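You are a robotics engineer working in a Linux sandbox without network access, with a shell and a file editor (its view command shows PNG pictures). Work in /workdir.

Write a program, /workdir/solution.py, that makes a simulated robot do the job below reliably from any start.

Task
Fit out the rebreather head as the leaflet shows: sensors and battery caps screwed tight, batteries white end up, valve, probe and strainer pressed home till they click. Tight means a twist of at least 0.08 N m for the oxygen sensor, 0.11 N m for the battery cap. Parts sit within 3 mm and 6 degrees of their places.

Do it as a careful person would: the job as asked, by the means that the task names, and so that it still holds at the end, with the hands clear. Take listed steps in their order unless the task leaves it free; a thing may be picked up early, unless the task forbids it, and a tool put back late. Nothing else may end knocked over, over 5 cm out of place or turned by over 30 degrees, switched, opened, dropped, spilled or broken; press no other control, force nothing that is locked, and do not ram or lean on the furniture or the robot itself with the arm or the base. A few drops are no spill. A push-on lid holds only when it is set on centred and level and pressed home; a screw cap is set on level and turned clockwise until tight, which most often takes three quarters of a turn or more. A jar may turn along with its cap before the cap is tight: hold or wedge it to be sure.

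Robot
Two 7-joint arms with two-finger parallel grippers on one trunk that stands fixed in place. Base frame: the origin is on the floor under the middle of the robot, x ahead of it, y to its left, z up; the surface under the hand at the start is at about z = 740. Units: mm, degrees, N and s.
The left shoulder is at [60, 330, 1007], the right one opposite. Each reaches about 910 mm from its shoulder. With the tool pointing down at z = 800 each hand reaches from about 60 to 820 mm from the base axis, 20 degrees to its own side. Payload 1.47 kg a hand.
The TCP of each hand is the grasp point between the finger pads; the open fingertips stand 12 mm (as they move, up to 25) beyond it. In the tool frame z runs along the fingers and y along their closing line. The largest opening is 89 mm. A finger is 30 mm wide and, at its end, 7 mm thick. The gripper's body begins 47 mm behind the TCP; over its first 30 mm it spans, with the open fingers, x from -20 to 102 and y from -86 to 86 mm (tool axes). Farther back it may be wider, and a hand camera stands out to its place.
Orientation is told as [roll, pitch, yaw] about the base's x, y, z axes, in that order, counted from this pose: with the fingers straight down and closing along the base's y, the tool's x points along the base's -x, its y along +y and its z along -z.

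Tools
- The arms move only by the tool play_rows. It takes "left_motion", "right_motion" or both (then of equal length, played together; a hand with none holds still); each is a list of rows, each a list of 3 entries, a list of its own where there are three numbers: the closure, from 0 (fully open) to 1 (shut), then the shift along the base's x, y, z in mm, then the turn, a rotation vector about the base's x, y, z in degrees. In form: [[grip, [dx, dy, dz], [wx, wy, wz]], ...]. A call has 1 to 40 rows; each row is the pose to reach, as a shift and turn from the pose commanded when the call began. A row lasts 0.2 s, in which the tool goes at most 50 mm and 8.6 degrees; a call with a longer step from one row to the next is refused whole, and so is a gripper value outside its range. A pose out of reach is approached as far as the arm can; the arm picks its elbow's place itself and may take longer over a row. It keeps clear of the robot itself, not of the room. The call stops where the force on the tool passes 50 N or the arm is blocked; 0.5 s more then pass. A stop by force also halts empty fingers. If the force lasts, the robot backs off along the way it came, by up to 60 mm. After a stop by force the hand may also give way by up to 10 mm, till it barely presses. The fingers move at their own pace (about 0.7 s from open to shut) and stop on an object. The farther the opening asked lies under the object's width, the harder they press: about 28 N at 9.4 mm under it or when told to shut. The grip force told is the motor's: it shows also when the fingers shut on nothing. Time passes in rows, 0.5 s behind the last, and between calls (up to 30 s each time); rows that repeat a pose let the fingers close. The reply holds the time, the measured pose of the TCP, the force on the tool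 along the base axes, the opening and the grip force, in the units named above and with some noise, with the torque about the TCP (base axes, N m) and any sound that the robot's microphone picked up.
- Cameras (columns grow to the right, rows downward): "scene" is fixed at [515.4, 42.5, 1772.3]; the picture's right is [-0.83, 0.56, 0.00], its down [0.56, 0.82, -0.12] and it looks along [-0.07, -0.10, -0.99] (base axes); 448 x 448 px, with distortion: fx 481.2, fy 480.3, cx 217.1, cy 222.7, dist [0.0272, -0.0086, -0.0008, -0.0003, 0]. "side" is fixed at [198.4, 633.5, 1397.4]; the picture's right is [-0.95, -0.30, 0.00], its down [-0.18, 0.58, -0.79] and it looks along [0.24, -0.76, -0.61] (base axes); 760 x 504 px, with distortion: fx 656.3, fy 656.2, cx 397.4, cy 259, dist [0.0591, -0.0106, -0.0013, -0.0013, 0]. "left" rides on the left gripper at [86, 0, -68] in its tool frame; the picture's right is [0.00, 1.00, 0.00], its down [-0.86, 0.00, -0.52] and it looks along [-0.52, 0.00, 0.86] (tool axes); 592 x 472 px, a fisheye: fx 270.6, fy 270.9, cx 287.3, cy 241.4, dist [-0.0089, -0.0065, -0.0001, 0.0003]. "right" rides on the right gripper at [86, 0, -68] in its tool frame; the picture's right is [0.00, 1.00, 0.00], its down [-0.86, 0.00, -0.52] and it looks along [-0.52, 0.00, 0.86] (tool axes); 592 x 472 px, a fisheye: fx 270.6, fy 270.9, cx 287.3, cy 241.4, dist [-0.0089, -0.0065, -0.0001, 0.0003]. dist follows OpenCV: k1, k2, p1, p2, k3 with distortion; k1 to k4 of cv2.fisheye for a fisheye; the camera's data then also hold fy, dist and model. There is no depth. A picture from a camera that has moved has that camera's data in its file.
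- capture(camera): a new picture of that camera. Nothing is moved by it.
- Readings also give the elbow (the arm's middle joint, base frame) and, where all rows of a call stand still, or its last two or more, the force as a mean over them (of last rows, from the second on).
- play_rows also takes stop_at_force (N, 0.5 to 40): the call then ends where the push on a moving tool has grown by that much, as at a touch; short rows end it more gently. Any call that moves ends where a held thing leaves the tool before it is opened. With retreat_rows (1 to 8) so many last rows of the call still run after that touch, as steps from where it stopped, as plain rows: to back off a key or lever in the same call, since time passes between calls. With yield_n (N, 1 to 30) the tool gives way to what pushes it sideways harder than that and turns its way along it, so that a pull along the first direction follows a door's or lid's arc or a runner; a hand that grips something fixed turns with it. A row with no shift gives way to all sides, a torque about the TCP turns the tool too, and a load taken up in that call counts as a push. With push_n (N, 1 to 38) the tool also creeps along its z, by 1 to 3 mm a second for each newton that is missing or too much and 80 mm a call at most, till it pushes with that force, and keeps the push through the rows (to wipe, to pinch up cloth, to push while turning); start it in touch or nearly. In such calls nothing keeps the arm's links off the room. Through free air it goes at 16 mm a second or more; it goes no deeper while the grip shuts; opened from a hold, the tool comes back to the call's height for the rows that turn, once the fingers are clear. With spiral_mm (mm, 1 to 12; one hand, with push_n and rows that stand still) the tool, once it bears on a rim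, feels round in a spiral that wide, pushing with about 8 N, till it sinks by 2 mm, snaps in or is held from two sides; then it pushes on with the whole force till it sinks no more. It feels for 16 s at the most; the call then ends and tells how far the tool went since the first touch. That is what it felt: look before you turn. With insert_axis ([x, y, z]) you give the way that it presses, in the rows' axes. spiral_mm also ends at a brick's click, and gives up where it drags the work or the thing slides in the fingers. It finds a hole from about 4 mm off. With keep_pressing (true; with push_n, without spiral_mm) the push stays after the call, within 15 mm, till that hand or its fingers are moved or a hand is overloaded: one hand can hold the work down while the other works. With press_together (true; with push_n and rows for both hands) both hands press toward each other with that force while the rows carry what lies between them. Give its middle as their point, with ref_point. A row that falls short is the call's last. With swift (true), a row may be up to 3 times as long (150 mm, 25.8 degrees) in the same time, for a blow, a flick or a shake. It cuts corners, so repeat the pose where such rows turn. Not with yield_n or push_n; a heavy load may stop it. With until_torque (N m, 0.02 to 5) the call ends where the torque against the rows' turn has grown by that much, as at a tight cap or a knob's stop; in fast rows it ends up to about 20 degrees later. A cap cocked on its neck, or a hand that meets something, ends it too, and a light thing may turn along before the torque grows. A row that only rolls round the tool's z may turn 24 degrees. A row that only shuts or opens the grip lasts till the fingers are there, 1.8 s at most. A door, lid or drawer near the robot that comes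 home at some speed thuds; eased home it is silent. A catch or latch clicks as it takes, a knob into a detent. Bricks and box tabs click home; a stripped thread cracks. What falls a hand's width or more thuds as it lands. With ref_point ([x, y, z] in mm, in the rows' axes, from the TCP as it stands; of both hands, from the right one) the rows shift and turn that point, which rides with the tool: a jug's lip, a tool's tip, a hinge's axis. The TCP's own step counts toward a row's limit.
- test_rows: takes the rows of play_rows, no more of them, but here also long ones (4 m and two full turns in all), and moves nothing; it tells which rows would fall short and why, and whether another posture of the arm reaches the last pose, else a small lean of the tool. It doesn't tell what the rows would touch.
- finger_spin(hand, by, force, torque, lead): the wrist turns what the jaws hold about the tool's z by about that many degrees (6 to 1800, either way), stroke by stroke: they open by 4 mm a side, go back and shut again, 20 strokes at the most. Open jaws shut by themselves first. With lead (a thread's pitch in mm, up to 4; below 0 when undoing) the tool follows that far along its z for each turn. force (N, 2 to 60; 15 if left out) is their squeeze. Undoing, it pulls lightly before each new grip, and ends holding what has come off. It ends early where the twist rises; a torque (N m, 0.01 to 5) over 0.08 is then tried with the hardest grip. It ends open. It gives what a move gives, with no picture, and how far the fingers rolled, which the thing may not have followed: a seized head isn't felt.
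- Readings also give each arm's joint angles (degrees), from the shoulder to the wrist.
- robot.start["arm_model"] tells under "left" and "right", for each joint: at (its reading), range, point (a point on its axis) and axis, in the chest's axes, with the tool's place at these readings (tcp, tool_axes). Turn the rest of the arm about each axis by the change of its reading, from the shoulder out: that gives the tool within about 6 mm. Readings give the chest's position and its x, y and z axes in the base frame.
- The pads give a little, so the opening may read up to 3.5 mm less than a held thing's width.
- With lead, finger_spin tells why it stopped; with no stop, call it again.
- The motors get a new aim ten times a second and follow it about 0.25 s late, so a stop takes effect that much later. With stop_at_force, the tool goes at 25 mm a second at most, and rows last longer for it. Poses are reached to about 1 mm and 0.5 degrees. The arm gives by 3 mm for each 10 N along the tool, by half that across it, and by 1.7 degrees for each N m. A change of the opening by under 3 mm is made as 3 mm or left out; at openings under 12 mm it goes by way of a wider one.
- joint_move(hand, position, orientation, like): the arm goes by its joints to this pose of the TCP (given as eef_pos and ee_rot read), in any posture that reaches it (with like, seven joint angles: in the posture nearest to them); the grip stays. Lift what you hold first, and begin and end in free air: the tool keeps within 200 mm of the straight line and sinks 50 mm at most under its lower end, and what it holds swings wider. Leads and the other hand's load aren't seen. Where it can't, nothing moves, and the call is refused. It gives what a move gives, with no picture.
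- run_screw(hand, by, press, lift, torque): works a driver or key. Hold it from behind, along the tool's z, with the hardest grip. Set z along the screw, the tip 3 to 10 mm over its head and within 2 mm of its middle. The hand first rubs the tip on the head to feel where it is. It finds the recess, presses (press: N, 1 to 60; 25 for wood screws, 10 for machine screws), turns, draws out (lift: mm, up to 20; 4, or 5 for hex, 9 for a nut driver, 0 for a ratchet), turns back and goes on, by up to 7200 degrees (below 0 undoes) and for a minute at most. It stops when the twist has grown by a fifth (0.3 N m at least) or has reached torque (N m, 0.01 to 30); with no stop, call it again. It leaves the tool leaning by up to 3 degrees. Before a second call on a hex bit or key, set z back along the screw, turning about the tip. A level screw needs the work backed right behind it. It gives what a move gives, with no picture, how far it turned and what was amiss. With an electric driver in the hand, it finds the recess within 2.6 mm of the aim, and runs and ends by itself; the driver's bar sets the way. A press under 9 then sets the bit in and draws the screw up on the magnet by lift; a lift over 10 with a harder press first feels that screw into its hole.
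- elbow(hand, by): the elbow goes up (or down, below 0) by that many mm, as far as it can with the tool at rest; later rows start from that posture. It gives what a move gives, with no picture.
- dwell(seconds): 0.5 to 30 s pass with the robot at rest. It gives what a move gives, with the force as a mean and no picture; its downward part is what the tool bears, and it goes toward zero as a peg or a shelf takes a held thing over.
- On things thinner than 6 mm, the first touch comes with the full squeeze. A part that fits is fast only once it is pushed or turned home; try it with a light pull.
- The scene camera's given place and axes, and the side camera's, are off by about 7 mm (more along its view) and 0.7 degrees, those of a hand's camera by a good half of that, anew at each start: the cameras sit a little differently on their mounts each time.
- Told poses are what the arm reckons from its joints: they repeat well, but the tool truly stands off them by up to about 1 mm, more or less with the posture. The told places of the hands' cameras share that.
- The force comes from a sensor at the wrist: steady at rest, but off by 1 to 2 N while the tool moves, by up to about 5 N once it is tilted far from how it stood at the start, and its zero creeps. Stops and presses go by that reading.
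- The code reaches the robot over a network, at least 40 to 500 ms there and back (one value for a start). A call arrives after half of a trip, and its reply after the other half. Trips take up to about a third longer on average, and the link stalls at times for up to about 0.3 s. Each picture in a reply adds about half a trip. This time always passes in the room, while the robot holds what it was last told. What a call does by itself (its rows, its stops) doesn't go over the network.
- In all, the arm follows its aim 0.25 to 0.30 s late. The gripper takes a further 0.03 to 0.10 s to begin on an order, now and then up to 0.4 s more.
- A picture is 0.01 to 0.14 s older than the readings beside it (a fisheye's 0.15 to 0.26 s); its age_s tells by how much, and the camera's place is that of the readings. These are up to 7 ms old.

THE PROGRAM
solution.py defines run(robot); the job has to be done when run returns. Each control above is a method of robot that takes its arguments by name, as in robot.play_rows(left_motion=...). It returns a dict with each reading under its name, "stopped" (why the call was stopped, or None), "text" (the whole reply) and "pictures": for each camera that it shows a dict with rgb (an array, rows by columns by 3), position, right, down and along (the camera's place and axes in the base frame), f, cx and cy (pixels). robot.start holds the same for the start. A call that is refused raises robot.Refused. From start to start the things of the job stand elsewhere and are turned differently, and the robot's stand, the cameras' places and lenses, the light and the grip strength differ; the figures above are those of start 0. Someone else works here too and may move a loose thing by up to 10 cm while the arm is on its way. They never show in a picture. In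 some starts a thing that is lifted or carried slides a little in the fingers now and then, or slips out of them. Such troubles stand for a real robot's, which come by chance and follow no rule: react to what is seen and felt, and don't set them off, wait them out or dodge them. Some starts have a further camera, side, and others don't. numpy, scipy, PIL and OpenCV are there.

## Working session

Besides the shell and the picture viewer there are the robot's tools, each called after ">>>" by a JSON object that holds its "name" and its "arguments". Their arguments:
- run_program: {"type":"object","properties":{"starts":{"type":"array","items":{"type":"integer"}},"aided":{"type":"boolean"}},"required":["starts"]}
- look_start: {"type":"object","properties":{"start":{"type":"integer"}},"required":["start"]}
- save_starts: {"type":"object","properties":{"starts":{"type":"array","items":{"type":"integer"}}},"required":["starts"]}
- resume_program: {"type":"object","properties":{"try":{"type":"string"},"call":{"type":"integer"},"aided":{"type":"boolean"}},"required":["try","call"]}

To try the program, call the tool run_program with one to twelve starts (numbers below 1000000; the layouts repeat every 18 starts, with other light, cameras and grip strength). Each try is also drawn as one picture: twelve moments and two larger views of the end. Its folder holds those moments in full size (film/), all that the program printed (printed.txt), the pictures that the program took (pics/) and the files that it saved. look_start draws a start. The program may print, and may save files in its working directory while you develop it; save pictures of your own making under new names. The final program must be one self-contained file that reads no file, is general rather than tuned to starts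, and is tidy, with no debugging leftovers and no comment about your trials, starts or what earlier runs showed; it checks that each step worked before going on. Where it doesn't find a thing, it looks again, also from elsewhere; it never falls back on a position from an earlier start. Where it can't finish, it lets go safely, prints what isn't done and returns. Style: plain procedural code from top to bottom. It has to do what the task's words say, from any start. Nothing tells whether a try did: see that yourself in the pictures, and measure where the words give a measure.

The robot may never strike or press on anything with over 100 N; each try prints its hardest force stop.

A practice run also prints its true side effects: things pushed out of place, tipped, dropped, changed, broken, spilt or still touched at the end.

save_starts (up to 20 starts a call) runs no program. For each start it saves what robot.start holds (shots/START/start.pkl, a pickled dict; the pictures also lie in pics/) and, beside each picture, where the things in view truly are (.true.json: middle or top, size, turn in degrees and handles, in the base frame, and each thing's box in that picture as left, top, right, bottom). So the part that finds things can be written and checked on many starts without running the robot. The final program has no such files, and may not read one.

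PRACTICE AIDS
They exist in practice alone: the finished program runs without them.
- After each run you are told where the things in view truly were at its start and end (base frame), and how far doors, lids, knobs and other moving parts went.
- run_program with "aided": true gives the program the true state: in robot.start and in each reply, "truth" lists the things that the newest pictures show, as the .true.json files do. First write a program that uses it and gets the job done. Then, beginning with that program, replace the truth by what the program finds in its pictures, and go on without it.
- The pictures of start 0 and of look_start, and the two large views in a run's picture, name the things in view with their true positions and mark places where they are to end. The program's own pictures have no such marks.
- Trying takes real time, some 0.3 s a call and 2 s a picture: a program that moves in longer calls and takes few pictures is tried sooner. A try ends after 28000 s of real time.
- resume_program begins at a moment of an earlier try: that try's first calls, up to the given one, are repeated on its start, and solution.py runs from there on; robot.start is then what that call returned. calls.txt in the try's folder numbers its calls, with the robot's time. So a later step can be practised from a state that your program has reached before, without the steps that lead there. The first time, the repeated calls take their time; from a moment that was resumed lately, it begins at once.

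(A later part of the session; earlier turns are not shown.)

```bash
cd /workdir && cat src/g_parts* src/h_plan*
```

```text
# Finding the parts


def colour_scores(views, kind, positions, axes):
    """For many poses of a part: the share of its outside that has the right colour, and how much that covers."""
    points, normals, areas, colours = skin(kind)
    points, normals = placed(points, positions, axes), normals @ np.swapaxes(axes, -1, -2)
    groups = (colours[:, None] == np.unique(colours)).astype(float)
    areas = areas / np.sqrt(groups @ (areas @ groups)) * np.where(np.isin(colours, ("white", "steel")), 0.3, 1)
    shown, matched = 0, 0
    for view in views:
        weights = np.maximum(dot(normals, unit(view["eye"] - points))[..., 0], 0) * areas
        shown += weights.sum(axis=1)
        matched += np.sum(weights * colour_match(view, colours, np.swapaxes(project(view, points), 0, 1)).T, axis=1)
    return matched / shown, (matched - 0.45 * shown) / (0.55 * len(views) * areas.sum() / 4)


def fit(part, views, bodies, reaches=(5, 4, 3, 2, 2), leeway=(20, 20, 20, 30, 30, 30), basis=np.eye(3), pivot=None):
    """Fits a part's pose to its edges. Leeway is the expected error in mm and degrees along basis."""
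    part, moved, leeway = dict(part), np.zeros(6), np.array(leeway, float)
    centre = middle(part) if pivot is None else pivot
    for reach in reaches:
        pieces = [outline_errors(view, part, bodies, reach) for view in views]
        points, errors, slopes, found = (np.concatenate(column) for column in zip(*pieces))
        weight = trust(errors, found, reach)
        rows = np.hstack([slopes @ basis, np.radians(np.cross(points - centre, slopes)) @ basis]) * weight[:, None]
        change = solve([rows, np.diag(1 / leeway)], [errors * weight, -moved / leeway])
        moved += change
        rotation, shift = turn(basis @ change[3:]), basis @ change[:3]
        part["position"] = centre + shift + rotation @ (part["position"] - centre)
        part["axes"], centre = rotation @ part["axes"], centre + shift
    part["edges"] = agreement(errors, found)
    part["colour"] = colour_scores(views, part["kind"], part["position"][None], part["axes"][None])[0][0]
    return part


def merit(part):
    return part["colour"] + part["edges"]


def behind_leaflet(eye, points):
    spot = world["leaflet"]
    eye, points = ((p - spot[:3]) @ turn(spot[3] * UP) @ frame(LEAFLET_SLOPE, AHEAD) for p in (eye, points))
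    crossing = eye + (points - eye) * (eye[0] / (eye[0] - points[:, :1]))
    return (points[:, 0] > -4) & (abs(crossing[:, 1]) < LEAFLET_HALF + 4) & (crossing[:, 2] < LEAFLET_LENGTH + 4)


def best_views(views, point, bodies, count):
    """The nearest views that show the space around a point."""
    around = point + np.vstack([np.zeros(3), 14 * heading(spread(0, 360, 60))]) + 8 * UP
    around = around[distance_to(bodies, around) > 0]
    wide = point + 36 * heading(spread(0, 360, 45))
    good = []
    for view in views:
        if visible(view, wide).all() and not behind_leaflet(view["eye"], point[None] + 0 * UP).any():
            if visible(view, around, bodies).sum() > 0.7 * len(around):
                good.append(view)
    return sorted(good, key=lambda view: length(view["eye"] - point))[:count]


def work_space():
    """A grid of points over the part of the table where things can lie."""
    points = standing(grid(marks(-250, 330, 5), marks(-480, 480, 5), [5, 15, 28, 44]), world["board"])
    points[:, 2] += ground(points) - TABLE_Z
    local = (points - world["leaflet"][:3]) @ turn(world["leaflet"][3] * UP)
    in_leaflet = (abs(local[:, 1]) < LEAFLET_HALF + 4) & (local @ np.cross(LEFT, LEAFLET_SLOPE) > -4)
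    return points[~in_leaflet]


def unexplained(view, bodies):
    """Which pixels of a view show neither its own hand nor one of some solids."""
    mask = np.zeros(view["image"].shape[:2], np.float32)
    cv2.circle(mask, (round(view["cx"]), round(view["cy"])), round(view["f"] * 1.03), 1, -1)
    shapes = [placed(box_shell(low, high, 50), *view["tool"]) for low, high in list(zip(*hand_boxes(view["width"])))[:9]]
    shapes += [placed(cylinder_shell(*section[:3]), position, axes) for stack, position, axes in bodies for section in stack]
    for points in shapes:
        cv2.fillConvexPoly(mask, cv2.convexHull(project(view, points).round().astype(np.int32)), 0)
    return cv2.erode(mask, np.ones((3, 3)))


def seeds(views, colour, points, bodies):
    """Points that several views agree to have a colour, the surest and nearest to the board first."""
    votes, counts = 0, 0
    for view in views:
        mask = unexplained(view, bodies)
        both = sample(np.dstack([cv2.blur(colour_map(view, colour) * mask, (5, 5)), mask]), project(view, points))
        votes, counts = votes + both[:, 0], counts + both[:, 1]
    agreed = votes / (counts + 1.5)
    points, agreed = points[agreed > 0.2], agreed[agreed > 0.2]
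    beyond = length(np.maximum(abs(points - world["board"][:3])[:, :2] - BOARD_HALF, 0))
    points, found = points[np.argsort(beyond / 300 - agreed)], []
    while len(points) and len(found) < 14:
        found.append(points[0])
        points = points[length(points[:, :2] - points[0, :2]) > 28]
    return found


def rough_poses(views, kind, seed):
    """Poses of a part resting near a seed, for several ways of lying or standing, that explain the colours."""
    random, level = np.random.default_rng(0), KEY_COLOURS[kind][1]
    if kind == "bar":
        axes = turn((world["head"][3] + np.arange(-90, 90, 15))[:, None] * UP)
    else:
        leaning = [heading(spread(0, 360, 45)) + slope * UP for slope in (-0.55, 0.55)]
        axes = frame(np.vstack([UP, -UP, heading(spread(0, 360, 22.5)), *leaning]), [0.6, 0.7, 0.4])
    keys = np.tile(seed, (len(axes), 1))
    for shift, lean, tries, keep in ((10, 0, 32, 12), (7, 10, 32, 9), (4, 10, 32, 7), (2.5, 6, 24, 6), (1.5, 3, 24, 5)):
        noise = (random.normal(size=(2, len(axes), tries, 3)) * (np.arange(tries) > 0)[:, None]).reshape(2, -1, 3)
        axes = turn(lean * noise[0] * ([0, 0, 1] if kind == "bar" else 1)) @ np.repeat(axes, tries, axis=0)
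        keys = np.repeat(keys, tries, axis=0) + shift * noise[1] * [1, 1, 0]
        points = placed(skin(kind)[0], keys - level * axes[..., 2], axes)
        keys[:, 2] -= (points[..., 2] - ground(points)).min(axis=1) - 11 * (kind == "bar")
        tilts = angle(axes[..., 2], UP)
        scores = colour_scores(views, kind, keys - level * axes[..., 2], axes)[1]
        scores -= 0.003 * abs((tilts + 45) % 90 - 45) + 0.1 * (tilts > 135)
        tops = tries * np.arange(len(scores) // tries) + scores.reshape(-1, tries).argmax(axis=1)
        best = []
        for i in tops[np.argsort(-scores[tops])]:
            if len(best) < keep and all(angle(axes[i, :, 2], axes[j, :, 2]) > 30 or kind == "bar" for j in best):
                best.append(i)
        keys, axes, scores = keys[best], axes[best], scores[best]
    good = scores > max(-0.12, scores[0] - 0.4)
    return [dict(kind=kind, position=k - level * a[:, 2], axes=a) for k, a in zip(keys[good], axes[good])]


def best_fit(guesses, views, bodies):
    """The best of some guesses at a part after fitting; it may leave its resting pose if that fits better."""
    fits = [fit(part, views, bodies, (4, 3, 2), (4, 4, 2, 3, 3, 10)) for part in guesses]
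    fits = sorted(fits, key=lambda part: merit(part) - 0.08 * (part["axes"][2, 2] < -0.7), reverse=True)[:2]
    fits += [fit(part, views, bodies, (5, 3, 2, 2)) for part in fits]
    return max(fits, key=lambda part: merit(part) - 0.08 * (part["axes"][2, 2] < -0.7), default=None)


def plausible(part):
    return part is not None and part["edges"] > 0.42 and part["colour"] > 0.42 and merit(part) > 1.1


def missing(kind):
    """How many parts of a kind are neither in place nor in a hand."""
    open_places = [place for place in PLACES if PLACES[place][0] == kind and place not in world["fitted"]]
    return len(open_places) - sum(part["kind"] == kind for part in world["held"].values())


def select(candidates):
    """The best candidates that don't overlap, no more of a kind than are missing."""
    chosen = []
    for part in sorted(candidates, key=merit, reverse=True):
        wanted = sum(p["kind"] == part["kind"] for p in chosen) < missing(part["kind"])
        if wanted and distance_to(solids(chosen, head=False), middle(part)) > 4:
            chosen.append(part)
    return chosen


def find_parts(views, colour, points, others):
    """The loose parts that a colour gives away. They are sought on the head last."""
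    kinds = [kind for kind in KEY_COLOURS if KEY_COLOURS[kind][0] == colour and missing(kind) > 0]
    found, bodies, count = [], solids(others), sum(map(missing, kinds))
    for on_head in (False, True):
        for seed in seeds(views, colour, points, solids(others, head=not on_head)) if len(select(found)) < count else ():
            sure = [part for part in select(found) if merit(part) > 1.5]
            near = best_views(views, seed, bodies, 4)
            if len(sure) < count and len(near) > 1 and distance_to(solids(sure, head=False), seed) > 8:
                fits = [best_fit(rough_poses(near[:3], kind, seed), near, bodies) for kind in kinds]
                found += [part for part in fits if plausible(part) and distance_to(bodies, middle(part)) > 4]
    return select(found)


def find_loose_parts(views):
    world["loose"], points = [], work_space()
    for colour in dict.fromkeys(colour for colour, _ in KEY_COLOURS.values()):
        world["loose"] += find_parts(views, colour, points, world["loose"] + fitted_parts())
# Choosing holds and poses. A hold is a part's pose in the tool frame, with its width and a cost.


def axial_hold(kind, pitch, level, over, cost):
    """The part lies between the pads, its top pitched from the palm toward the camera.

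    The point of its axis that is at a level over its foot lies so far behind the fingertips.
    """
    axes, span = turn(-pitch * LEFT) @ TOOL_DOWN, GRIPS[kind][2]
    position = (fingertip(span) - over) * UP - level * axes[:, 2]
    return dict(kind=kind, position=position, axes=axes, width=span, cost=cost)


def top_holds(kind, pitches=(0, 10, -10, 20, -20, 30, -30)):
    _, top, _, depth = GRIPS[kind]
    holds = [axial_hold(kind, pitch, top - depth, 0, abs(pitch) / 10) for pitch in pitches]
    if kind == "bar":
        holds = [dict(hold, axes=hold["axes"] @ turn(spin * UP)) for hold in holds for spin in (90, -90)]
    return holds


def side_holds(kind, levels, pitches):
    holds, deepest = [], min(GRIPS[kind][2] / 2 - 2.5, 10)
    for level, pitch, over in itertools.product(levels, pitches, marks(0, deepest, 2.5)):
        bite = over + 10 * abs(np.cos(np.radians(pitch)))
        if bite > 4:
            cost = abs(level - np.mean(GRIPS[kind][:2])) / 10 + abs(pitch - 90) / 40 + max(7 - bite, 0) / 2 + (deepest - over) / 20
            holds += [axial_hold(kind, sign * pitch, level, over, cost + 0.3 * (sign > 0)) for sign in (-1, 1)]
    return holds


def carrying_holds(kind):
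    """Any hold that will do to take a part to another spot, also by its stub or from end to end."""
    holds = top_holds(kind)
    for pitch, over in itertools.product((-90, 90), (4, 6)) if kind in STUBS else ():
        holds.append(dict(axial_hold(kind, pitch, STUBS[kind][0], over, 5 - over / 5), width=STUBS[kind][1]))
    if kind != "bar":
        holds += side_holds(kind, np.linspace(*GRIPS[kind][:2], 5), (50, 60, 70, 80, 90, 105, 120))
    for sign, over in itertools.product((-1, 1), (3, 5, 7)) if kind != "bar" and height(kind) < 70 else ():
        position = (fingertip(height(kind)) - over) * UP - sign * height(kind) / 2 * LEFT
        holds.append(dict(kind=kind, position=position, axes=frame(sign * LEFT, -UP), width=height(kind), cost=4 - over / 5))
    return holds


def tool_pose(part, hold, spin=0.0):
    """Where the tool is when it has a part in a hold, for one or many spins about the part's axis."""
    axes = part["axes"] if part["kind"] == "bar" else frame(part["axes"][:, 2], UP + 0.001 * AHEAD)
    axes = axes @ turn(np.multiply.outer(spin, UP)) @ hold["axes"].T
    return part["position"] - axes @ hold["position"], axes


def backed_off(pose, distance):
    return pose[0] - distance * pose[1][..., 2], pose[1]


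def taking_pose(given, taken, spin):
    """The pose, in the giver's tool frame, in which the other hand takes a part over; None if there is no room."""
    pose = tool_pose(dict(given, kind="bar", axes=frame(given["axes"][:, 2], LEFT)), taken, spin)
    giver, openings = hand_shell(given["width"]), taken["width"] + np.array([0, TAKING_GAP])
    return pose if all(clearance(giver, [pose, backed_off(pose, 25)], opening) > 1.8 for opening in openings) else None


def deepest_taking(given, taken, spin):
    """The hold by the top that is as deep as the giver's fingers allow, and the pose for it."""
    for short in marks(0, 6, 1):
        hold = dict(taken, position=taken["position"] - short * taken["axes"][:, 2], cost=short / 2)
        pose = taking_pose(given, hold, spin)
        if pose:
            return hold, pose
    return None, None


def giving_holds(kind, taken):
    """The side holds that leave room for the other hand at the part's top."""
    low, top, _, depth = GRIPS[kind]
    levels = [level for level in top - depth - np.array([0, 9, 15, 18, 21, 24, 30]) if level > low - 7]
    holds = side_holds(kind, levels, (80, 90, 100, 112, 125, 140))
    return [hold for hold in holds if taking_pose(hold, taken, 0) or taking_pose(hold, taken, 180)]


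def arm_cost(hand, positions, axes):
    """How awkward poses are for an arm; inf where it can't reach them."""
    stretch, twist, bend = arm_strain(hand, positions, axes)
    lean = angle(axes[..., 2], -UP)
    cost = np.maximum(stretch - 615, 0) / 12 + np.maximum(240 - stretch, 0) / 20 + np.maximum(abs(twist) - 110, 0) / 30
    cost = cost + abs(twist) / 400 + (lean / 30) ** 2 + np.maximum(45 - bend, 0) / 10
    for failed_hand, position, failed_axes in world["failed"]:
        same = (length(positions - position) < 25) & (length(axes - failed_axes).max(axis=-1) < 0.35)
        cost = cost + 3 * same * (failed_hand == hand)
    return np.where((stretch > 649) | (abs(twist) > 165) | (bend < 25) | (lean > 75), np.inf, cost)


def cheapest(hand, part, holds, points, gaps, rise=None):
    """The cheapest way to have a part in one of some holds, with room for the hand among points.

    The hand comes along its own axis or, with a rise, from so much higher. Returns the cost, the
    hold, the tool's pose and the gap by which the fingers are open.
    """
    best = (np.inf, None, None, None)
    if not holds:
        return best
    spins = np.zeros(1) if part["kind"] == "bar" else np.arange(0, 360, 10)
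    positions, axes = (np.concatenate(column) for column in zip(*[tool_pose(part, hold, spins) for hold in holds]))
    holds = [hold for hold in holds for _ in spins]
    starts = positions + rise * UP if rise else backed_off((positions, axes), APPROACH)[0]
    costs = np.maximum(arm_cost(hand, positions, axes), arm_cost(hand, starts, axes)) + [hold["cost"] for hold in holds]
    tips = np.array([[(x, y * (h["width"] / 2 + 10), fingertip(h["width"])) for x in (-15, 15) for y in (-1, 1)] for h in holds])
    tips = positions[:, None] + tips @ np.swapaxes(axes, 1, 2)
    costs[(tips[..., 2] - ground(tips)).min(axis=1) < 1] = np.inf
    for i in np.argsort(costs)[:400]:
        if costs[i] >= best[0]:
            break
        poses = [(positions[i] + share * (starts[i] - positions[i]), axes[i]) for share in (0, 0.4, 0.8)]
        shut = clearance(points, poses[:1], holds[i]["width"]) + 1
        for gap in gaps if shut > 1.5 else ():
            room = min(shut, clearance(points, poses, holds[i]["width"] + gap))
            cost = costs[i] + max(4.5 - room, 0) * 1.5 + (gaps[0] - gap) / 4
            if room > 1.5 and cost < best[0]:
                best = (cost, holds[i], poses[0], gap)
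            if room > 4.5:
                break
    return best


def best_grasp(hand, part, holds):
    return cheapest(hand, part, holds, obstacles(middle(part), part), (16, 12, 8))


def best_placing(hand, place, hold):
    rim, seat = PLACES[place][2:4]
    part = at_place(place, seat + 4)
    return cheapest(hand, part, [hold], obstacles(middle(part)), (RELEASE_GAP,), rim - seat + 4)


def plan(place):
    """The cheapest way to bring a part to a place: cost, part, first hand, its holds, and the hold handed over to."""
    kind, options = PLACES[place][0], []
    parts = [part for part in world["loose"] if part["kind"] == kind]
    for hand in HANDS:
        holds = [dict(hold, cost=best_placing(hand, place, hold)[0]) for hold in top_holds(kind)]
        holds = sorted([hold for hold in holds if hold["cost"] < np.inf], key=lambda hold: hold["cost"])
        options += [(best_grasp(hand, part, holds)[0], part, hand, holds, None) for part in parts]
        for taken in holds[:1] if kind != "bar" else ():
            given, giver = giving_holds(kind, taken), other(hand)
            options += [(best_grasp(giver, part, given)[0] + taken["cost"] + 3, part, giver, given, taken) for part in parts]
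    return min(options, key=lambda option: option[0], default=(np.inf,))


def meeting(giver, taken):
    """Poses of the giver and the taker in which they lean toward each other over the board, and the taker's spin."""
    given, options = world["held"][giver], []
    top = given["position"] + given["axes"][:, 2] * height(given["kind"])
    for spin in (0, 180):
        hold, pose = deepest_taking(given, taken, spin)
        stances = itertools.product(marks(-180, 180, 45), (-30, -15, 0, 15, 30), (-15, 0, 15))
        for y, yaw, lean in stances if hold else ():
            pair = frame(UP + pose[1][:, 2], UP - pose[1][:, 2])
            axes = turn(yaw * UP) @ turn(lean * AHEAD) @ frame(-UP, -SIDE[giver] * LEFT) @ pair.T
            origin = standing([-30, y, flight_level() + 55 - TABLE_Z], world["board"]) - axes @ top
            giving, taking = (origin, axes), (origin + axes @ pose[0], axes @ pose[1])
            cost = arm_cost(giver, *giving) + arm_cost(other(giver), *taking) + hold["cost"]
            options.append((cost + abs(yaw) / 60 + 0.5 * (abs(y) < 130), giving, taking, spin))
    cost, *way = min(options, key=lambda option: option[0], default=(np.inf,))
    if cost == np.inf:
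        raise Setback("the hands cannot meet")
    return way


def parking(hand):
    """A pose in which a hand sets its load down on a free spot of the board."""
    hold = world["held"][hand]
    kind, by_top = hold["kind"], hold["axes"][2, 2] < -0.8
    spots = standing(grid(marks(-110, 50, 20), marks(-250, 250, 20), [BOARD_HEIGHT]), world["board"])
    things = obstacles(world["board"][:3], radius=400)
    things = things[things[:, 2] > TABLE_Z + BOARD_HEIGHT + 2][::5, :2]
    room = np.array([length(things - spot[:2]).min() for spot in spots])
    costs = np.maximum(60 - room, 0) / 5 + length((spots - world["shoulder"][hand] * [1, 0.3, 0])[:, :2]) / 150
    options = []
    for i in np.argsort(costs)[:10]:
        points = obstacles(spots[i])
        for degrees in (0,) if by_top else (0, 45, -45, 90, -90, 180):
            axes = turn(world["head"][3] * UP) if by_top else frame(heading(degrees), UP)
            part = dict(kind=kind, position=spots[i] - axes[:, 2] * height(kind) / 2, axes=axes)
            part["position"][2] += spots[i, 2] + 1 - shell(part)[:, 2].min()
            if distance_to(solids([part], head=False), points[points[:, 2] > spots[i, 2] + 2]).min() > 4:
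                cost, _, pose, _ = cheapest(hand, part, [dict(hold, cost=0)], points, (RELEASE_GAP,), 30)
                options.append((cost + costs[i] + abs(degrees) / 180, pose))
    cost, pose = min(options, key=lambda option: option[0], default=(np.inf, None))
    return pose if cost < np.inf else None
```

```bash
cd /workdir && cat src/i_looking* src/j_tasks*
```

```text
# Looking about


def eye_pose(hand, eye):
    """A pose in which a hand's camera looks down from a point."""
    axes = outward_pose(hand, eye - 85 * UP, lean=12)[1]
    return eased(hand, eye - axes @ world["mount"][hand][0], axes)


def look_from(eyes):
    """Views from pairs of points, the first for the left hand and the second for the right."""
    views = []
    for pair in eyes:
        travel({hand: eye_pose(hand, eye) for hand, eye in zip(HANDS, pair)})
        views += [look(hand) for hand in HANDS]
    return views


def about_head(spots, level):
    return [[world["head"][:3] + [x, y * SIDE[hand], level] for hand in HANDS] for x, y in spots]


def locate_head():
    """Finds the head from above the middle of the table, and if need be from elsewhere."""
    hand = HANDS[0]
    for x, y in ((620, 185), (700, 150), (540, 300)):
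        views = look_from([[np.array([x, y * SIDE[h], 1080.0]) for h in HANDS]])
        find_disc(views)
        make_way(hand)
        travel({hand: eye_pose(hand, world["head"][:3] + [20, 20, 260])})
        if find_sockets(look(hand)) > 0.5:
            return views
    raise Setback("the head is not to be seen")


def calibrate_hand(hand):
    """Looks at the head from four sides and fits the camera's mounting."""
    make_way(hand)
    set_opening(hand, 50, wait=False)
    centre, views = world["head"][:3] + 180 * UP, []
    for twist in np.array([-135, -45, 45, 135]):
        travel({hand: eased(hand, centre, turn(twist * UP) @ frame(-UP, outward(hand, centre)))})
        views.append(look(hand))
    if calibrate(hand, views) < 0.4:
        raise Setback(f"the {hand} camera could not be calibrated on the head")
    set_opening(hand, FULL_OPENING, wait=False)
    return views


def get_bearings():
    """Finds the head, calibrates both cameras, and finds the board, the leaflet and the parts."""
    views = locate_head()
    world["board"] = world["head"] - np.append(HEAD_ON_BOARD, 0)
    for hand in HANDS:
        views += calibrate_hand(hand)
    travel({HANDS[-1]: rest_pose(HANDS[-1])})
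    views = [aim(view) for view in views] + look_from(about_head(SURVEY, 320))
    for _ in range(2):
        for hand in HANDS:
            set_gain(hand, [view for view in views if view["hand"] == hand])
        for view in views:
            view["maps"].clear()
        find_board(views[-6:])
    find_leaflet(views[-6:])
    find_loose_parts(views)


def survey(place):
    """Looks the table over anew: where the head is, whether a place is filled, and where the parts lie."""
    for hand in HANDS:
        set_opening(hand, FULL_OPENING, wait=False)
        travel({hand: rest_pose(hand)})
    views = look_from(about_head(SURVEY, 320))
    world["fitted"].pop(place, None)
    try:
        track_head(views[0])
    except Setback:
        locate_head()
        track_head(look(HANDS[0]))
        views = look_from(about_head(SURVEY, 320))
    if seen_in_place(place, views):
        world["fitted"][place] = PLACES[place][3]
    find_loose_parts(views)
    if place not in world["fitted"] and not any(part["kind"] == PLACES[place][0] for part in world["loose"]):
        find_loose_parts(views + look_from(about_head(SECOND_SURVEY, 260)))


def seen_in_place(place, views):
    """Whether views show a part in its socket: its top has its colours there, and doesn't stand on the rim."""
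    others = solids([at_place(*item) for item in world["fitted"].items() if item[0] != place])
    leeway = (0.5, 0.5, 0.2, 0.5, 0.5, 0.5)
    on_rim, *inside = (fit(at_place(place, level), views, others, (3, 2, 2), leeway) for level in PLACES[place][2:])
    part = max(inside, key=lambda part: part["edges"])
    points, normals, areas, colours = skin(part["kind"], 4.0)
    areas = areas * (points[:, 2] > 0.6 * height(part["kind"])) * (colours != "dark")
    points, normals = placed(points + 0.6 * normals, part["position"], part["axes"]), normals @ part["axes"].T
    bodies = others + solids([part], head=False)
    matched, shown = 0, 1
    for view in views:
        weights = np.maximum(dot(normals, unit(view["eye"] - points))[:, 0], 0) * areas * visible(view, points, bodies)
        matched, shown = matched + weights @ colour_match(view, colours, project(view, points)), shown + weights.sum()
    return matched / shown > 0.38 and part["edges"] > on_rim["edges"]


def open_end_down(cap, views):
    """The cap with its foot at the end whose middle looks darker than its rim."""
    axes, darkness = cap["axes"], []
    spokes = heading(spread(0, 360, 20)) @ axes.T
    for sign in (-1, 1):
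        centre, values = middle(cap) + sign * axes[:, 2] * height("cap") / 2, []
        for view in views:
            if angle(view["eye"] - centre, sign * axes[:, 2]) < 70 and visible(view, centre[None])[0]:
                rim, bore = (sample(colour_map(view, "light"), project(view, centre + r * spokes)) for r in (14.4, 6))
                values.append(np.median(rim) - np.median(bore))
        darkness.append(np.mean(values) if values else 0.12)
    if darkness[0] >= darkness[1]:
        return cap
    return dict(cap, position=cap["position"] + axes[:, 2] * height("cap"), axes=axes * [1, -1, -1])


def refine(part, views, bodies):
    """Fits a loose part to close views; one that is nearly upright is taken to stand level if that fits."""
    seen = fit(part, views, bodies, (7, 5, 3, 2, 2))
    if angle(seen["axes"][:, 2], UP) < 10:
        level = dict(seen, position=middle(seen) - UP * height(part["kind"]) / 2, axes=frame(UP, seen["axes"][:, 0]))
        level = fit(level, views, bodies, (2, 2), (5, 5, 5, 0.05, 0.05, 30))
        seen = level if level["edges"] > seen["edges"] - 0.04 else seen
    return seen


def inspect(hand, part, pose):
    """Looks at a part from close by and corrects its pose and those of its neighbours."""
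    kind, stance = part["kind"], backed_off(pose, APPROACH)
    lying_cap = kind == "cap" and part["axes"][2, 2] < 0.7
    views = []
    for roll in (180, 90, 0) if lying_cap else (90, 0):
        axes = turn(-np.sign(arm_strain(hand, *pose)[1]) * roll * UP) @ frame(-UP, stance[1][:, 0])
        travel({hand: hover(hand, *eased(hand, middle(part) + 60 * UP, axes)) if roll else stance})
        views.append(look(hand))
    for near in [p for p in world["loose"] if length(middle(p) - middle(part)) < 90]:
        bodies = solids([p for p in world["loose"] if p is not near] + fitted_parts())
        seen = refine(near, views, bodies)
        if near is part:
            key = part["position"] + part["axes"][:, 2] * KEY_COLOURS[kind][1]
            rival = best_fit(rough_poses(views, kind, key), views, bodies)
            if rival is not None and merit(rival) > merit(seen) + 0.15:
                seen = refine(rival, views, bodies)
        if plausible(seen):
            near.update(seen)
        elif near is part:
            raise Setback(f"the {kind} is not where it was")
    if lying_cap:
        part.update(open_end_down(part, views))


def follow_side_hold(hand, views):
    """Sees from both hands whether a part has slid in a side hold, and corrects the hold if so."""
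    position, axes = tool(hand)
    part = in_base(world["held"][hand], position, axes)
    steady = fit(part, views, (), (5, 3, 2, 2), (0.2, 0.3, 0.2, 0.3, 0.3, 0.3), axes)
    slid = fit(part, views, (), (14, 9, 5, 3, 2, 2), (8, 0.5, 8, 1, 15, 1), axes)
    far = length(middle(slid) - middle(part)) > 3 or angle(slid["axes"][:, 2], part["axes"][:, 2]) > 5
    if far and slid["edges"] > steady["edges"] + 0.08:
        world["held"][hand] = in_frame(slid, position, axes)


def follow_top_hold(view):
    """Corrects the hold on an upright part. One view shows how it has slid along its axis and tipped between the pads."""
    hand, (position, axes) = view["hand"], view["tool"]
    part = in_base(world["held"][hand], position, axes)
    leeway = (0.01, 0.3, 8, 0.3, 3 if height(part["kind"]) > 40 else 0.3, 0.1)
    basis, pads = frame(-part["axes"][:, 2], axes[:, 0]), position + 17 * axes[:, 2]
    near, far = (fit(part, [view], (), reaches, leeway, basis, pads) for reaches in ((5, 3, 2, 2), (16, 9, 5, 3, 2, 2)))
    seen = far if far["edges"] > near["edges"] + 0.05 else near
    if seen["edges"] < 0.3:
        raise Setback(f"the {part['kind']} is not seen in the {hand} hand")
    world["held"][hand] = in_frame(seen, position, axes)
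# The job


def make_way(hand):
    """Takes the other hand out of this one's way."""
    if not arrived(other(hand), rest_pose(other(hand))):
        travel({other(hand): rest_pose(other(hand))})


def close_on(hand, hold, pose):
    """Feels its way to a pose and shuts the fingers on a part."""
    start = tool(hand)
    stopped = move(hand, *pose, step=5, rest=1, stop_at_force=5)
    if not (stopped and length(tool(hand)[0] - pose[0]) > 2.5):
        opening = width(hand)
        set_opening(hand, 0)
        if -4.2 < width(hand) - hold["width"] < 2.5:
            world["held"][hand] = in_frame(in_base(hold, *pose), *tool(hand))
            world["held"][hand]["position"][1] = hold["position"][1]
            return
        set_opening(hand, opening)
    world["failed"].append((hand, *pose))
    move(hand, *start)
    raise Setback(f"the {hand} hand missed the {hold['kind']}")


def release(hand, gap=RELEASE_GAP):
    set_opening(hand, world["held"].pop(hand)["width"] + gap)


def pick(hand, part, holds):
    """Takes a part up, unless a close look shows that none of the holds will do."""
    make_way(hand)
    _, hold, pose, gap = best_grasp(hand, part, holds)
    set_opening(hand, hold["width"] + gap, wait=False)
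    inspect(hand, part, pose)
    _, hold, pose, gap = best_grasp(hand, part, holds)
    if hold is None:
        return False
    set_opening(hand, hold["width"] + gap, wait=False)
    travel({hand: backed_off(pose, APPROACH)})
    close_on(hand, hold, pose)
    world["loose"] = [p for p in world["loose"] if p is not part]
    lift = UP if part["axes"][2, 2] > 0.7 else -pose[1][:, 2]
    shift_by(hand, 25 * lift, step=12)
    return True


def hand_over(giver, taken):
    """Passes a part from a side hold to the other hand, which takes it by the top."""
    taker = other(giver)
    giving, taking, spin = meeting(giver, taken)
    set_opening(taker, taken["width"] + TAKING_GAP, wait=False)
    travel({giver: giving})
    travel({taker: backed_off(taking, APPROACH + 15)})
    follow_side_hold(giver, [look(hand) for hand in HANDS])
    hold, pose = deepest_taking(world["held"][giver], taken, spin)
    if hold is None:
        raise Setback(f"the {taken['kind']} lies badly in the {giver} hand")
    position, axes = tool(giver)
    taking = position + axes @ pose[0], axes @ pose[1]
    move(taker, *backed_off(taking, 30))
    close_on(taker, hold, taking)
    release(giver, TAKING_GAP)
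    move(giver, *backed_off(tool(giver), 60))
    return taker


def put_down(hand):
    """Sets a held part down on a free spot."""
    make_way(hand)
    pose = parking(hand)
    if pose is None:
        raise Setback("there is no free spot")
    travel({hand: (pose[0] + 25 * UP, pose[1])})
    move(hand, pose[0] - 8 * UP, step=4, stop_at_force=3)
    world["loose"].append(in_base(world["held"][hand], *tool(hand)))
    release(hand)
    move(hand, *backed_off(tool(hand), APPROACH))


def rearrange(kind):
    """Takes a part that cannot be had as it lies, or else its neighbour, to a free spot."""
    wanted = [part for part in world["loose"] if part["kind"] == kind]
    if not wanted:
        raise Setback(f"no {kind} is to be seen")
    gaps = [min(distance_to(solids([part], head=False), middle(w)) for w in wanted) for part in world["loose"]]
    for part in [world["loose"][i] for i in np.argsort(gaps) if gaps[i] < 55]:
        holds = carrying_holds(part["kind"])
        cost, hand = min((best_grasp(hand, part, holds)[0], hand) for hand in HANDS)
        if cost < np.inf:
            return pick(hand, part, holds) and put_down(hand)
    raise Setback(f"the {kind} is out of reach")


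def fetch(place):
    """Brings a part for a place into a hand that can set it in; returns that hand."""
    for _ in range(5):
        cost, *way = plan(place)
        if cost == np.inf:
            rearrange(PLACES[place][0])
            continue
        part, hand, holds, taken = way
        if pick(hand, part, holds):
            return hand_over(hand, taken) if taken else hand
    raise Setback(f"no {PLACES[place][0]} can be taken")


def foot_level(hand):
    return in_base(world["held"][hand], *tool(hand))["position"][2] - world["head"][2]


def pose_over(hand, place, level):
    """The pose nearest to the present one that has the held part upright over its place."""
    hold, target, axes = world["held"][hand], at_place(place, level), tool(hand)[1]
    if hold["kind"] == "bar":
        return tool_pose(target, hold)
    axes = turn(swing(axes @ hold["axes"][:, 2], UP)) @ axes
    return target["position"] - axes @ hold["position"], axes


def line_up(hand, place):
    """Looks at the head and at the held part, and brings the part just over its socket."""
    for level in (PLACES[place][2] + 14, PLACES[place][2] + 5):
        view = look(hand)
        track_head(view)
        follow_top_hold(view)
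        move(hand, *pose_over(hand, place, level), step=12, rest=3)


def feel_for_hole(hand, place):
    """From a touch on the rim, searches for the hole; or, if the touch came at the wrong height, corrects the hold."""
    hold, excess = world["held"][hand], foot_level(hand) - PLACES[place][2]
    if abs(excess) < 2.7:
        stay(hand, 2, push_n=8, spiral_mm=3, insert_axis=[0, 0, -1])
        stay(hand, 3, yield_n=1.5)
    elif abs(excess) < 8:
        sight = hold["position"] - world["mount"][hand][0]
        hold["position"] = hold["position"] - excess * sight / (sight @ hold["axes"][:, 2])


def set_in(hand, place):
    """Lowers the held part into its socket and pushes it to its seat."""
    kind, _, rim, seat, _ = PLACES[place]
    make_way(hand)
    cost, _, pose, _ = best_placing(hand, place, dict(world["held"][hand], cost=0))
    if cost == np.inf:
        raise Setback(f"the {kind} cannot be set in as it is held")
    travel({hand: hover(hand, pose[0] + (rim - seat + 25) * UP, pose[1])})
    inside = rim - min(0.5 * (rim - seat), 5)
    for _ in range(4):
        line_up(hand, place)
        move(hand, *pose_over(hand, place, seat - 8), step=2.5, stop_at_force=4)
        if foot_level(hand) > inside:
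            feel_for_hole(hand, place)
        if seat - 4 < foot_level(hand) < inside:
            if kind in PRESSES or foot_level(hand) > seat + 2.5:
                force = PRESSES.get(kind, 8)
                push(hand, foot_level(hand) - seat + 6 + force, force)
            if foot_level(hand) < seat + (8 if kind in PRESSES else 4):
                world["fitted"][place] = seat
                return
        shift_by(hand, (rim + 20 - foot_level(hand)) * UP, step=12, rest=3)
    raise Setback(f"the {kind} did not go into its socket")


def let_go(hand):
    release(hand)
    shift_by(hand, 30 * UP, step=15, rest=3)


def upright_holds(kind):
    """Holds along a part's axis; one that leans a little reaches farther."""
    return [dict(hold, cost=10 * hold["cost"]) for hold in top_holds(kind, (0, 1, -1, 2, -2))]


def screw_tight(hand, place):
    """Takes a part that is set in along its axis and turns it until it is tight."""
    kind, home = PLACES[place][0], PLACES[place][4]
    part = at_place(place, world["fitted"][place])
    options = {h: cheapest(h, part, upright_holds(kind), obstacles(middle(part), part), (12,), 10) for h in HANDS}
    hand = min(HANDS, key=lambda h: options[h][0] - 2 * (h == hand))
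    cost, hold, pose, gap = options[hand]
    if cost == np.inf:
        raise Setback(f"no hand reaches the {kind} from above")
    make_way(hand)
    set_opening(hand, hold["width"] + gap, wait=False)
    travel({hand: eased(hand, *backed_off(pose, 30), limit=648)})
    track_head(look(hand))
    position = pose[0] + at_place(place, world["fitted"][place])["position"] - part["position"]
    if move(hand, position, pose[1], step=5, rest=1, stop_at_force=5):
        shift_by(hand, 30 * UP)
        raise Setback(f"the {kind} is not where it was set in")
    for _ in range(4):
        reply = send("finger_spin", hand=hand, by=1800, torque=TORQUES[kind], lead=THREAD_LEAD)
        if reply["stopped"]:
            break
    set_opening(hand, hold["width"] + gap, wait=False)
    move(hand, *eased(hand, *backed_off(tool(hand), 30), limit=648), step=15, rest=3)
    if "torque asked for" not in (reply["stopped"] or ""):
        raise Setback(f"the {kind} did not come tight")
    world["fitted"][place] = home
    return hand


def clicked():
    send("dwell", seconds=0.5)
    return any("snap" in sound or "click" in sound for sound in world["sounds"])


def press_home(hand, place):
    """Presses a part that is set in with the tips of the shut fingers until it clicks."""
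    kind = PLACES[place][0]
    part = at_place(place, PLACES[place][4])
    pushers = [axial_hold(kind, pitch, height(kind), 0, abs(pitch) / 5) for pitch in (0, 5, -5, 10, -10)]
    pushers = [dict(p, width=0, position=p["position"] + (fingertip(0) - fingertip(p["width"]) + 8) * UP) for p in pushers]
    options = {h: cheapest(h, part, pushers, obstacles(middle(part)), (0,), 15) for h in HANDS}
    hand = min(HANDS, key=lambda h: options[h][0] - 2 * (h == hand))
    cost, _, pose, _ = options[hand]
    if cost == np.inf:
        raise Setback(f"no hand reaches the {kind} from above")
    make_way(hand)
    travel({hand: (pose[0] + 15 * UP, pose[1])})
    track_head(look(hand))
    set_opening(hand, 0)
    position = pose[0] + at_place(place, PLACES[place][4])["position"] - part["position"]
    move(hand, position + 8 * UP, pose[1])
    for force in (26, 34):
        push(hand, 24 + force, force)
        move(hand, position + 8 * UP, pose[1])
        if clicked():
            break
    set_opening(hand, 50, wait=False)
    move(hand, position + 20 * UP, rest=3)
    if not clicked():
        raise Setback(f"the {kind} did not click")
    return hand


def fill(place):
    """Sets a part into its place unless it is there, makes it fast, and sees that it is right."""
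    kind, hand = PLACES[place][0], None
    if place not in world["fitted"]:
        hand = fetch(place)
        world["sounds"].clear()
        set_in(hand, place)
        let_go(hand)
    if kind in TORQUES:
        hand = screw_tight(hand, place)
    if kind in PRESSES and not clicked():
        hand = press_home(hand, place)
    if hand:
        view = look(hand)
        track_head(view)
        if not seen_in_place(place, [view]):
            raise Setback(f"the {kind} is not seen in its place")


def free_hands():
    for hand in list(world["held"]):
        put_down(hand)


def persist(place):
    """Fills a place, with a fresh look at the table after each setback; returns whether it is done."""
    for attempt in range(ATTEMPTS):
        try:
            if attempt:
                free_hands()
                survey(place)
            fill(place)
            return True
        except Setback as setback:
            print(f"{place}: {setback}")
    return False


def begin(robot):
    start = robot.start
    world.update(robot=robot, reading=start, sounds=[], loose=[], failed=[], fitted={}, held={})
    world.update(grip={}, commanded={}, shoulder={}, mount={}, calibration={}, gain={})
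    for hand in HANDS:
        picture, (position, axes) = start["pictures"][hand], tool(hand)
        camera = np.column_stack([picture[name] for name in ("right", "down", "along")])
        world["mount"][hand] = (picture["position"] - position) @ axes, axes.T @ camera
        world["shoulder"][hand] = np.add(start["chest position"], start["arm_model"][hand]["point"][0])
        world["calibration"][hand], world["grip"][hand] = np.zeros(6), 0.0


def run(robot):
    begin(robot)
    to_do = list(PLACES)
    try:
        get_bearings()
        while to_do and persist(to_do[0]):
            to_do.pop(0)
        free_hands()
        for hand in HANDS:
            travel({hand: rest_pose(hand)})
    except Setback as setback:
        print(setback)
    print("Not done: " + ", ".join(to_do) if to_do else "The head is fitted out.")
```

```bash
cd /workdir && cat devwrap.py lg.sh ed.py off.py mt.py exp2.py
```

```text
# ---- development wrapper ----
import os, pickle, time, traceback
np.set_printoptions(suppress=True, precision=1, linewidth=200)
_LOG = open("log.txt", "w"); _VIEWS = []; _STACK = []
_START = int(os.path.basename(os.getcwd()).split("start")[-1]) if "start" in os.path.basename(os.getcwd()) else -1
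_NAMES={'oxygen sensor':'sensor','battery':'battery','battery cap':'cap','centre tube':'tube','solenoid valve':'valve','temperature probe':'probe','strainer cap':'strainer','water trap sleeve':'sleeve','sensor contact bar':'bar','rebreather head':'head'}
_TRUTH = [[]]
def log(*a): print("%6.1f" % world["reading"]["time"], " " * len(_STACK), *a, file=_LOG, flush=True)
def _things(T): return (T["things"] if isinstance(T, dict) else T) or []
def _err(part):
    c = middle(part); ts = [t for t in _TRUTH[0] if _NAMES.get(t["name"]) == part["kind"]]
    if not ts: return "-"
    t = min(ts, key=lambda t: length(c - t["centre"]))
    return "err %s tilt %.1f/%s" % (c - t["centre"], angle(part["axes"][:, 2], UP), t["tilt"])
def _desc(p): return "%s c%s a%s e%.2f c%.2f %s" % (p["kind"], middle(p), np.round(p["axes"][:, 2], 2).tolist(), p.get("edges", -1), p.get("colour", -1), _err(p))
def _hold(h): return "hold p%s pitch %.1f roll %.1f e%.2f" % (h["position"], np.degrees(np.arctan2(h["axes"][0, 2], -h["axes"][2, 2])), np.degrees(np.arcsin(h["axes"][1, 2])), h.get("edges", -1))
_send = send
def send(control, **k):
    r = _send(control, **k)
    hands = [h for h in HANDS if h + "_motion" in k or k.get("hand") == h]
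    opts = {a: b for a, b in k.items() if not a.endswith("motion") and a not in ("hand", "insert_axis")}
    extra = [l[:110] for l in r["text"].split("\n") if l and not l.startswith(("stopped", "left_", "right_", "time", "chest", "left joints", "right joints", "truth"))]
    for h in hands:
        log(".", control[:6], h[0], len(k.get(h + "_motion", [])), opts or "", r[h + "_eef_pos"], r[h + "_ee_rot"], "F", r[h + "_contact_force"], "w", r[h + "_gripper_width"],
            ("J", [round(j) for j in r[h + "_joint angles"]], np.round(arm_strain(h, *tool(h)))) if k.get("swift") or control != "play_rows" else "",
            ("foot %.1f %s" % (foot_level(h), _off(h))) if h in world["held"] and not k.get("swift") else "", (r["stopped"] or "")[:90], extra or "")
    return r
def look(hand):
    reply = world["robot"].capture(camera=hand); listen(reply)
    view = make_view(hand, reply["pictures"][hand])
    if reply.get("truth"): _TRUTH[0] = _things(reply["truth"])
    keep = {k: v for k, v in view.items() if k not in ("image", "maps", "rgb")}
    keep.update(png=cv2.imencode(".png", view["rgb"])[1], truth=_TRUTH[0], stack=list(_STACK), time=world["reading"]["time"], tools={h: tool(h) for h in HANDS}, widths={h: width(h) for h in HANDS},
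        world=pickle.loads(pickle.dumps({k: v for k, v in world.items() if k not in ("robot", "reading")})))
    _VIEWS.append(keep); log("look", hand[0], "#%d" % (len(_VIEWS) - 1))
    with open("views.pkl", "ab") as f: pickle.dump(keep, f)
    return view
def _wrap(name, after=None, quiet=False):
    f = globals()[name]
    def g(*a, **k):
        if not quiet: log(">", name, [x for x in a if isinstance(x, str)])
        _STACK.append(name); t = time.process_time()
        try: r = f(*a, **k)
        except Setback as e:
            _STACK.pop(); log("!", name, e); raise
        _STACK.pop()
        if after: log("<", name, "cpu %.1f" % (time.process_time() - t), after(r, *a))
        return r
    globals()[name] = g
def _head():
    t = [t for t in _TRUTH[0] if t["name"] == "rebreather head"]
    return "head %s true %s" % (world["head"], (t[0]["centre"], t[0]["yaw"]) if t else "")
for _n in ("get_bearings", "survey", "pick", "hand_over", "put_down", "rearrange", "set_in", "screw_tight", "press_home", "fill", "reset_posture", "close_on"): _wrap(_n)
_wrap("find_sockets", lambda r, *a: (r, _head()), True)
_wrap("calibrate", lambda r, h, v: (round(r, 2), np.round(world["calibration"][h], 2).tolist(), _head()), True)
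_wrap("find_board", lambda r, *a: world["board"], True)
_wrap("find_leaflet", lambda r, *a: world["leaflet"], True)
_wrap("find_loose_parts", lambda r, *a: "".join("\n            " + _desc(p) for p in world["loose"]), True)
_wrap("fit_head", lambda r, *a: (round(r, 2), _head()), True)
_wrap("inspect", lambda r, h, p, pose: _desc(p), True)
_wrap("follow_side_hold", lambda r, h, v: (_hold(world["held"][h]), _err(in_base(world["held"][h], *tool(h)))), True)
_wrap("follow_top_hold", lambda r, v: (_hold(world["held"][v["hand"]]), _err(in_base(world["held"][v["hand"]], *v["tool"]))), True)
_wrap("feel_for_hole", lambda r, h, p: _hold(world["held"][h]), True)
def _off(h):
    p = in_base(world["held"][h], *tool(h))["position"]
    d = min((p - at_place(q, 0)["position"] for q in PLACES if PLACES[q][0] == world["held"][h]["kind"]), key=lambda d: length(d[:2]))
    return str((d * [1, 1, 0] @ tool(h)[1])[:2]) if length(d[:2]) < 12 else ""
_wrap("plan", lambda r, *a: (round(r[0], 1), (r[2], middle(r[1]), r[4] and _hold(r[4])) if len(r) > 1 else ""), True)
_wrap("seen_in_place", lambda r, *a: (a[0], r), True)
_close = close_on
def close_on(hand, hold, pose):
    log("grasp", _hold(hold), "lean %.0f" % angle(pose[1][:, 2], -UP)); return _close(hand, hold, pose)
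_run = run
def run(robot):
    if robot.start.get("truth"): _TRUTH[0] = _things(robot.start["truth"])
    try: (globals().get("dev_run") or _run)(robot)
    except Exception:
        traceback.print_exc(file=_LOG); _LOG.flush(); print(traceback.format_exc()[-400:])
    log("END", world["fitted"])
#!/bin/bash
# lg.sh run start from to : compact log between sim times
awk -v a=$3 -v b=$4 '{t=$1+0} t>=a && t<=b && $1 ~ /^[0-9]/' runs/$1_start$2/log.txt | sed -E "s/np.float(64|32)//g; s/\('J'.*\]\)\)//; s/stopped in row ([0-9]+) \((left|right) hand\): the force on the tool changed.*/STOP\1/; s/ true \(.*//; s/cpu [0-9.]+//; s/play_r //; s/'//g; s/ +/ /g" | grep -v " look [lr] #X" | cut -c1-${5:-190}
def sub(f,a,b,new):
    s=open(f).read(); i=s.index(a); j=s.index(b,i) if b else len(s)
    open(f,'w').write(s[:i]+new+s[j:])
def rep(f,a,b):
    s=open(f).read(); assert s.count(a)==1,(f,a,s.count(a)); open(f,'w').write(s.replace(a,b))
A,B,C,D,E,F,G,H,I,J=['src/'+n+'.py' for n in 'a_base b_data c_shapes d_motion e_camera f_scene g_parts h_plan i_looking j_tasks'.split()]
import glob,pickle,sys,time,os
sys.path.insert(0,'/workdir')
from tools_mont import mont
for f in sorted(glob.glob('/workdir/src/*.py')): exec(compile(open(f).read(),f,'exec'))
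np.set_printoptions(suppress=True,precision=1,linewidth=180)
NAMES={'oxygen sensor':'sensor','battery':'battery','battery cap':'cap','centre tube':'tube','solenoid valve':'valve','temperature probe':'probe','strainer cap':'strainer','water trap sleeve':'sleeve','sensor contact bar':'bar'}
def raw(d):
    out=[]
    with open(f'/workdir/runs/{d}/views.pkl','rb') as f:
        while True:
            try: out.append(pickle.load(f))
            except EOFError: return out
def ready(v):
    v['rgb']=cv2.imdecode(v['png'],1); v['maps']={}; v['image']=cv2.GaussianBlur(v['rgb'].astype(np.float32),(0,0),.6); return aim(v)
def restore(v):
    world.clear(); world.update(pickle.loads(pickle.dumps(v['world'])))
    r={}
    for h in HANDS:
        p,R=v['tools'][h]; r[h+'_eef_pos']=p; r[h+'_ee_rot']=Rotation.from_matrix(R@TOOL_DOWN).as_euler('xyz',degrees=True); r[h+'_gripper_width']=v['widths'][h]
    world['reading']=r
def load(s):
    V=raw(f'{9 if s<9 else 10:03d}_start{s}'); restore(V[-1]); T={}
    for v in V:
        for t in v['truth']:
            if t['name'] in NAMES: T[t['name'],tuple(t['centre'])]=t
    return [ready(v) for v in V],list(T.values())
def draw(view,part,im,col=(0,255,255),s=1,o0=(0,0)):
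    for u in project(view,outline(part,view['eye'])[0])-o0: cv2.circle(im,(int((u[0]+.5)*s),int((u[1]+.5)*s)),0 if s<4 else 1,col,-1)
def crop(view,part,size=200,mm=50,label='',mark=True):
    c=middle(part); u=np.round(project(view,c)); h=int(270*mm/np.linalg.norm(view['eye']-c))
    im=cv2.getRectSubPix(view['rgb'],(2*h+1,2*h+1),tuple(map(float,u)))
    im=cv2.resize(im,(size,size),interpolation=cv2.INTER_CUBIC)[:,:,::-1].copy()
    if mark: draw(view,part,im,s=size/(2*h+1),o0=u-h)
    cv2.putText(im,label,(2,12),0,.4,(0,0,255)); return im
def from_truth(t,V):
    kind=NAMES[t['name']]; c=np.array(t['centre'])
    if kind=='bar': return dict(kind=kind,position=c-8*UP,axes=turn((t['yaw']+90)*UP))
    if t['tilt']<3: dirs=[UP]
    else: dirs=[heading(a)*np.sin(np.radians(t['tilt']))+UP*np.cos(np.radians(t['tilt'])) for a in ([t['yaw']+90,t['yaw']-90] if t['tilt']>45 else range(0,360,10))]
    A=frame(np.array(dirs),[.6,.7,.4]); P=c-A[...,2]*height(kind)/2
    vs=best_views(V,c,solids([]),4)
    ps=[fit(dict(kind=kind,position=P[i],axes=A[i]),vs,[],(2,),(.5,)*6) for i in range(len(A))]
    i=int(np.argmax([merit(p) for p in ps])); return dict(kind=kind,position=P[i],axes=A[i])
"""mock test of the whole flow with stub vision and collision checks"""
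import os; os.environ['OMP_NUM_THREADS']=os.environ['OPENBLAS_NUM_THREADS']='1'
exec(open('/workdir/off.py').read())
from mock import Mock
from multiprocessing import Pool
import traceback,io,contextlib
W=pickle.load(open('worlds.pkl','rb'))
G=globals()
look=lambda hand:None
track_head=lambda v:None
follow_side_hold=lambda h,v:None
follow_top_hold=lambda v:None
fit=lambda p,*a,**k:dict(p,edges=1,colour=1)
rough_poses=lambda *a:[]
best_fit=lambda *a:None
open_end_down=lambda c,v:c
seen_in_place=lambda *a:True
clicked=lambda:True
survey=lambda p:None
ST={}
def stack(): return [f.name for f in traceback.extract_stack() if f.filename.startswith('/workdir/src')]
_close=close_on
def close_on(hand,hold,pose):
    ST['closing']=(hand,hold['width']); _close(hand,hold,pose); ST['closing']=None
_set_in=set_in
def set_in(hand,place):
    ST['place']=place; _set_in(hand,place); ST['place']=None
def wrap(n):
    f=G[n]
    def g(*a):
        print(n,[x for x in a if isinstance(x,str)],end='; '); return f(*a)
    G[n]=g
for n in('rearrange','put_down','reset_posture'): wrap(n)
def hook(s,h,k):
    w=s.r[h+'_gripper_width']
    if h in world['held']: w=max(w,world['held'][h]['width'])
    if ST.get('closing') and ST['closing'][0]==h: w=max(w,ST['closing'][1])
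    s.r[h+'_gripper_width']=w
    stop=False
    if k.get('stop_at_force') and h in world['held']:
        part=in_base(world['held'][h],s.P[h],s.R[h])
        d=(world['head'][2]+PLACES[ST['place']][3]-part['position'][2]) if ST.get('place') else 751-shell(part)[:,2].min()
        if d>0: s.P[h]=s.P[h]+d*UP; s.r['stopped']='force'; stop=True
    st=arm_strain(h,s.P[h],s.R[h])
    if st[0]>651 or abs(st[1])>170 or st[2]<20: ST['msgs'].setdefault(('reach',h,tuple(stack()[2:-2])),np.round(st).tolist())
    if (k.get('swift') or not k.get('stop_at_force')) and not k.get('push_n'):
        pts=obstacles(s.P[h],radius=260)
        c=clearance(pts,[(s.P[h],s.R[h])],w) if w>5 else 15
        if c<(4 if k.get('swift') else 1) and 'close_on' not in stack(): ST['msgs'].setdefault(('near',h,tuple(stack()[2:-2])),(round(c,1),s.P[h].round().tolist()))
        o=other(h); c=clearance(placed(hand_shell(round(s.r[o+'_gripper_width'])),s.P[o],s.R[o]),[(s.P[h],s.R[h])],w)
        if c<(14 if k.get('swift') else 1): ST['msgs'].setdefault(('hands',h,tuple(stack()[2:-2])),(round(c,1),s.P[h].round().tolist()))
    return stop
def one(n):
    out=io.StringIO(); ST.clear(); ST['msgs']={}; t=time.time()
    with contextlib.redirect_stdout(out):
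        r=Mock(n); r.G=G; r.hook=hook; world.clear(); world.update(pickle.loads(pickle.dumps(W[n]))); world['robot']=r; world['commanded']={}; world['reading']=r.reply()
        try:
            for place in PLACES:
                try: fill(place)
                except Setback as e: print('SETBACK',place,e,end='; '); world['held'].clear(); world['fitted'][place]=PLACES[place][4]
            for hand in HANDS: travel({hand:rest_pose(hand)})
        except Exception: print(traceback.format_exc()[-700:])
    return '%d sim %.0f cpu %.0f: %s\n'%(n,r.r['time'],time.time()-t,out.getvalue())+''.join('     %s %s\n'%kv for kv in ST['msgs'].items())
with Pool(2) as P:
    for x in P.imap(one,eval(sys.argv[1])): print(x,end='',flush=True)
def dev_run(robot):
    begin(robot)
    world["head"]=np.array([530.,-30,740,0])
    h="right"
    A=turn(-150*UP)@TOOL_DOWN
    travel({"left":rest_pose("left")})
    rnd=np.random.default_rng(0)
    cmd=[None]
    def go(d,n,rest=0,**k):
        rows=[[0,(np.array(d,float)*min((i+1)/n,1)).tolist(),[0,0,0]] for i in range(n+rest)]
        send("play_rows",right_motion=rows,**k); cmd[0]=cmd[0]+d
        return np.round(tool(h)[0]-cmd[0],1).tolist()
    def dw(t): send("dwell",seconds=t); return np.round(tool(h)[0]-cmd[0],1).tolist()
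    for i in range(6):
        P=np.array([rnd.uniform(500,640),rnd.uniform(-130,20),900])
        travel({h:(P+45*UP,A)}); dw0=send("dwell",seconds=2); cmd[0]=tool(h)[0]
        out=[go([rnd.normal(),rnd.normal(),-33],3,3),dw(1),dw(2),"|",go([0,0,-8],1,3),dw(1),"|"]
        out+=[go([0,0,-3],1,0,stop_at_force=4),go([0,0,-3],1,0,stop_at_force=4),go([0,0,-3],3,0,stop_at_force=4),dw(1),"|",go([0.5,0,0],1,2),go([0,0.5,0],1,2)]
        print(*out)
```

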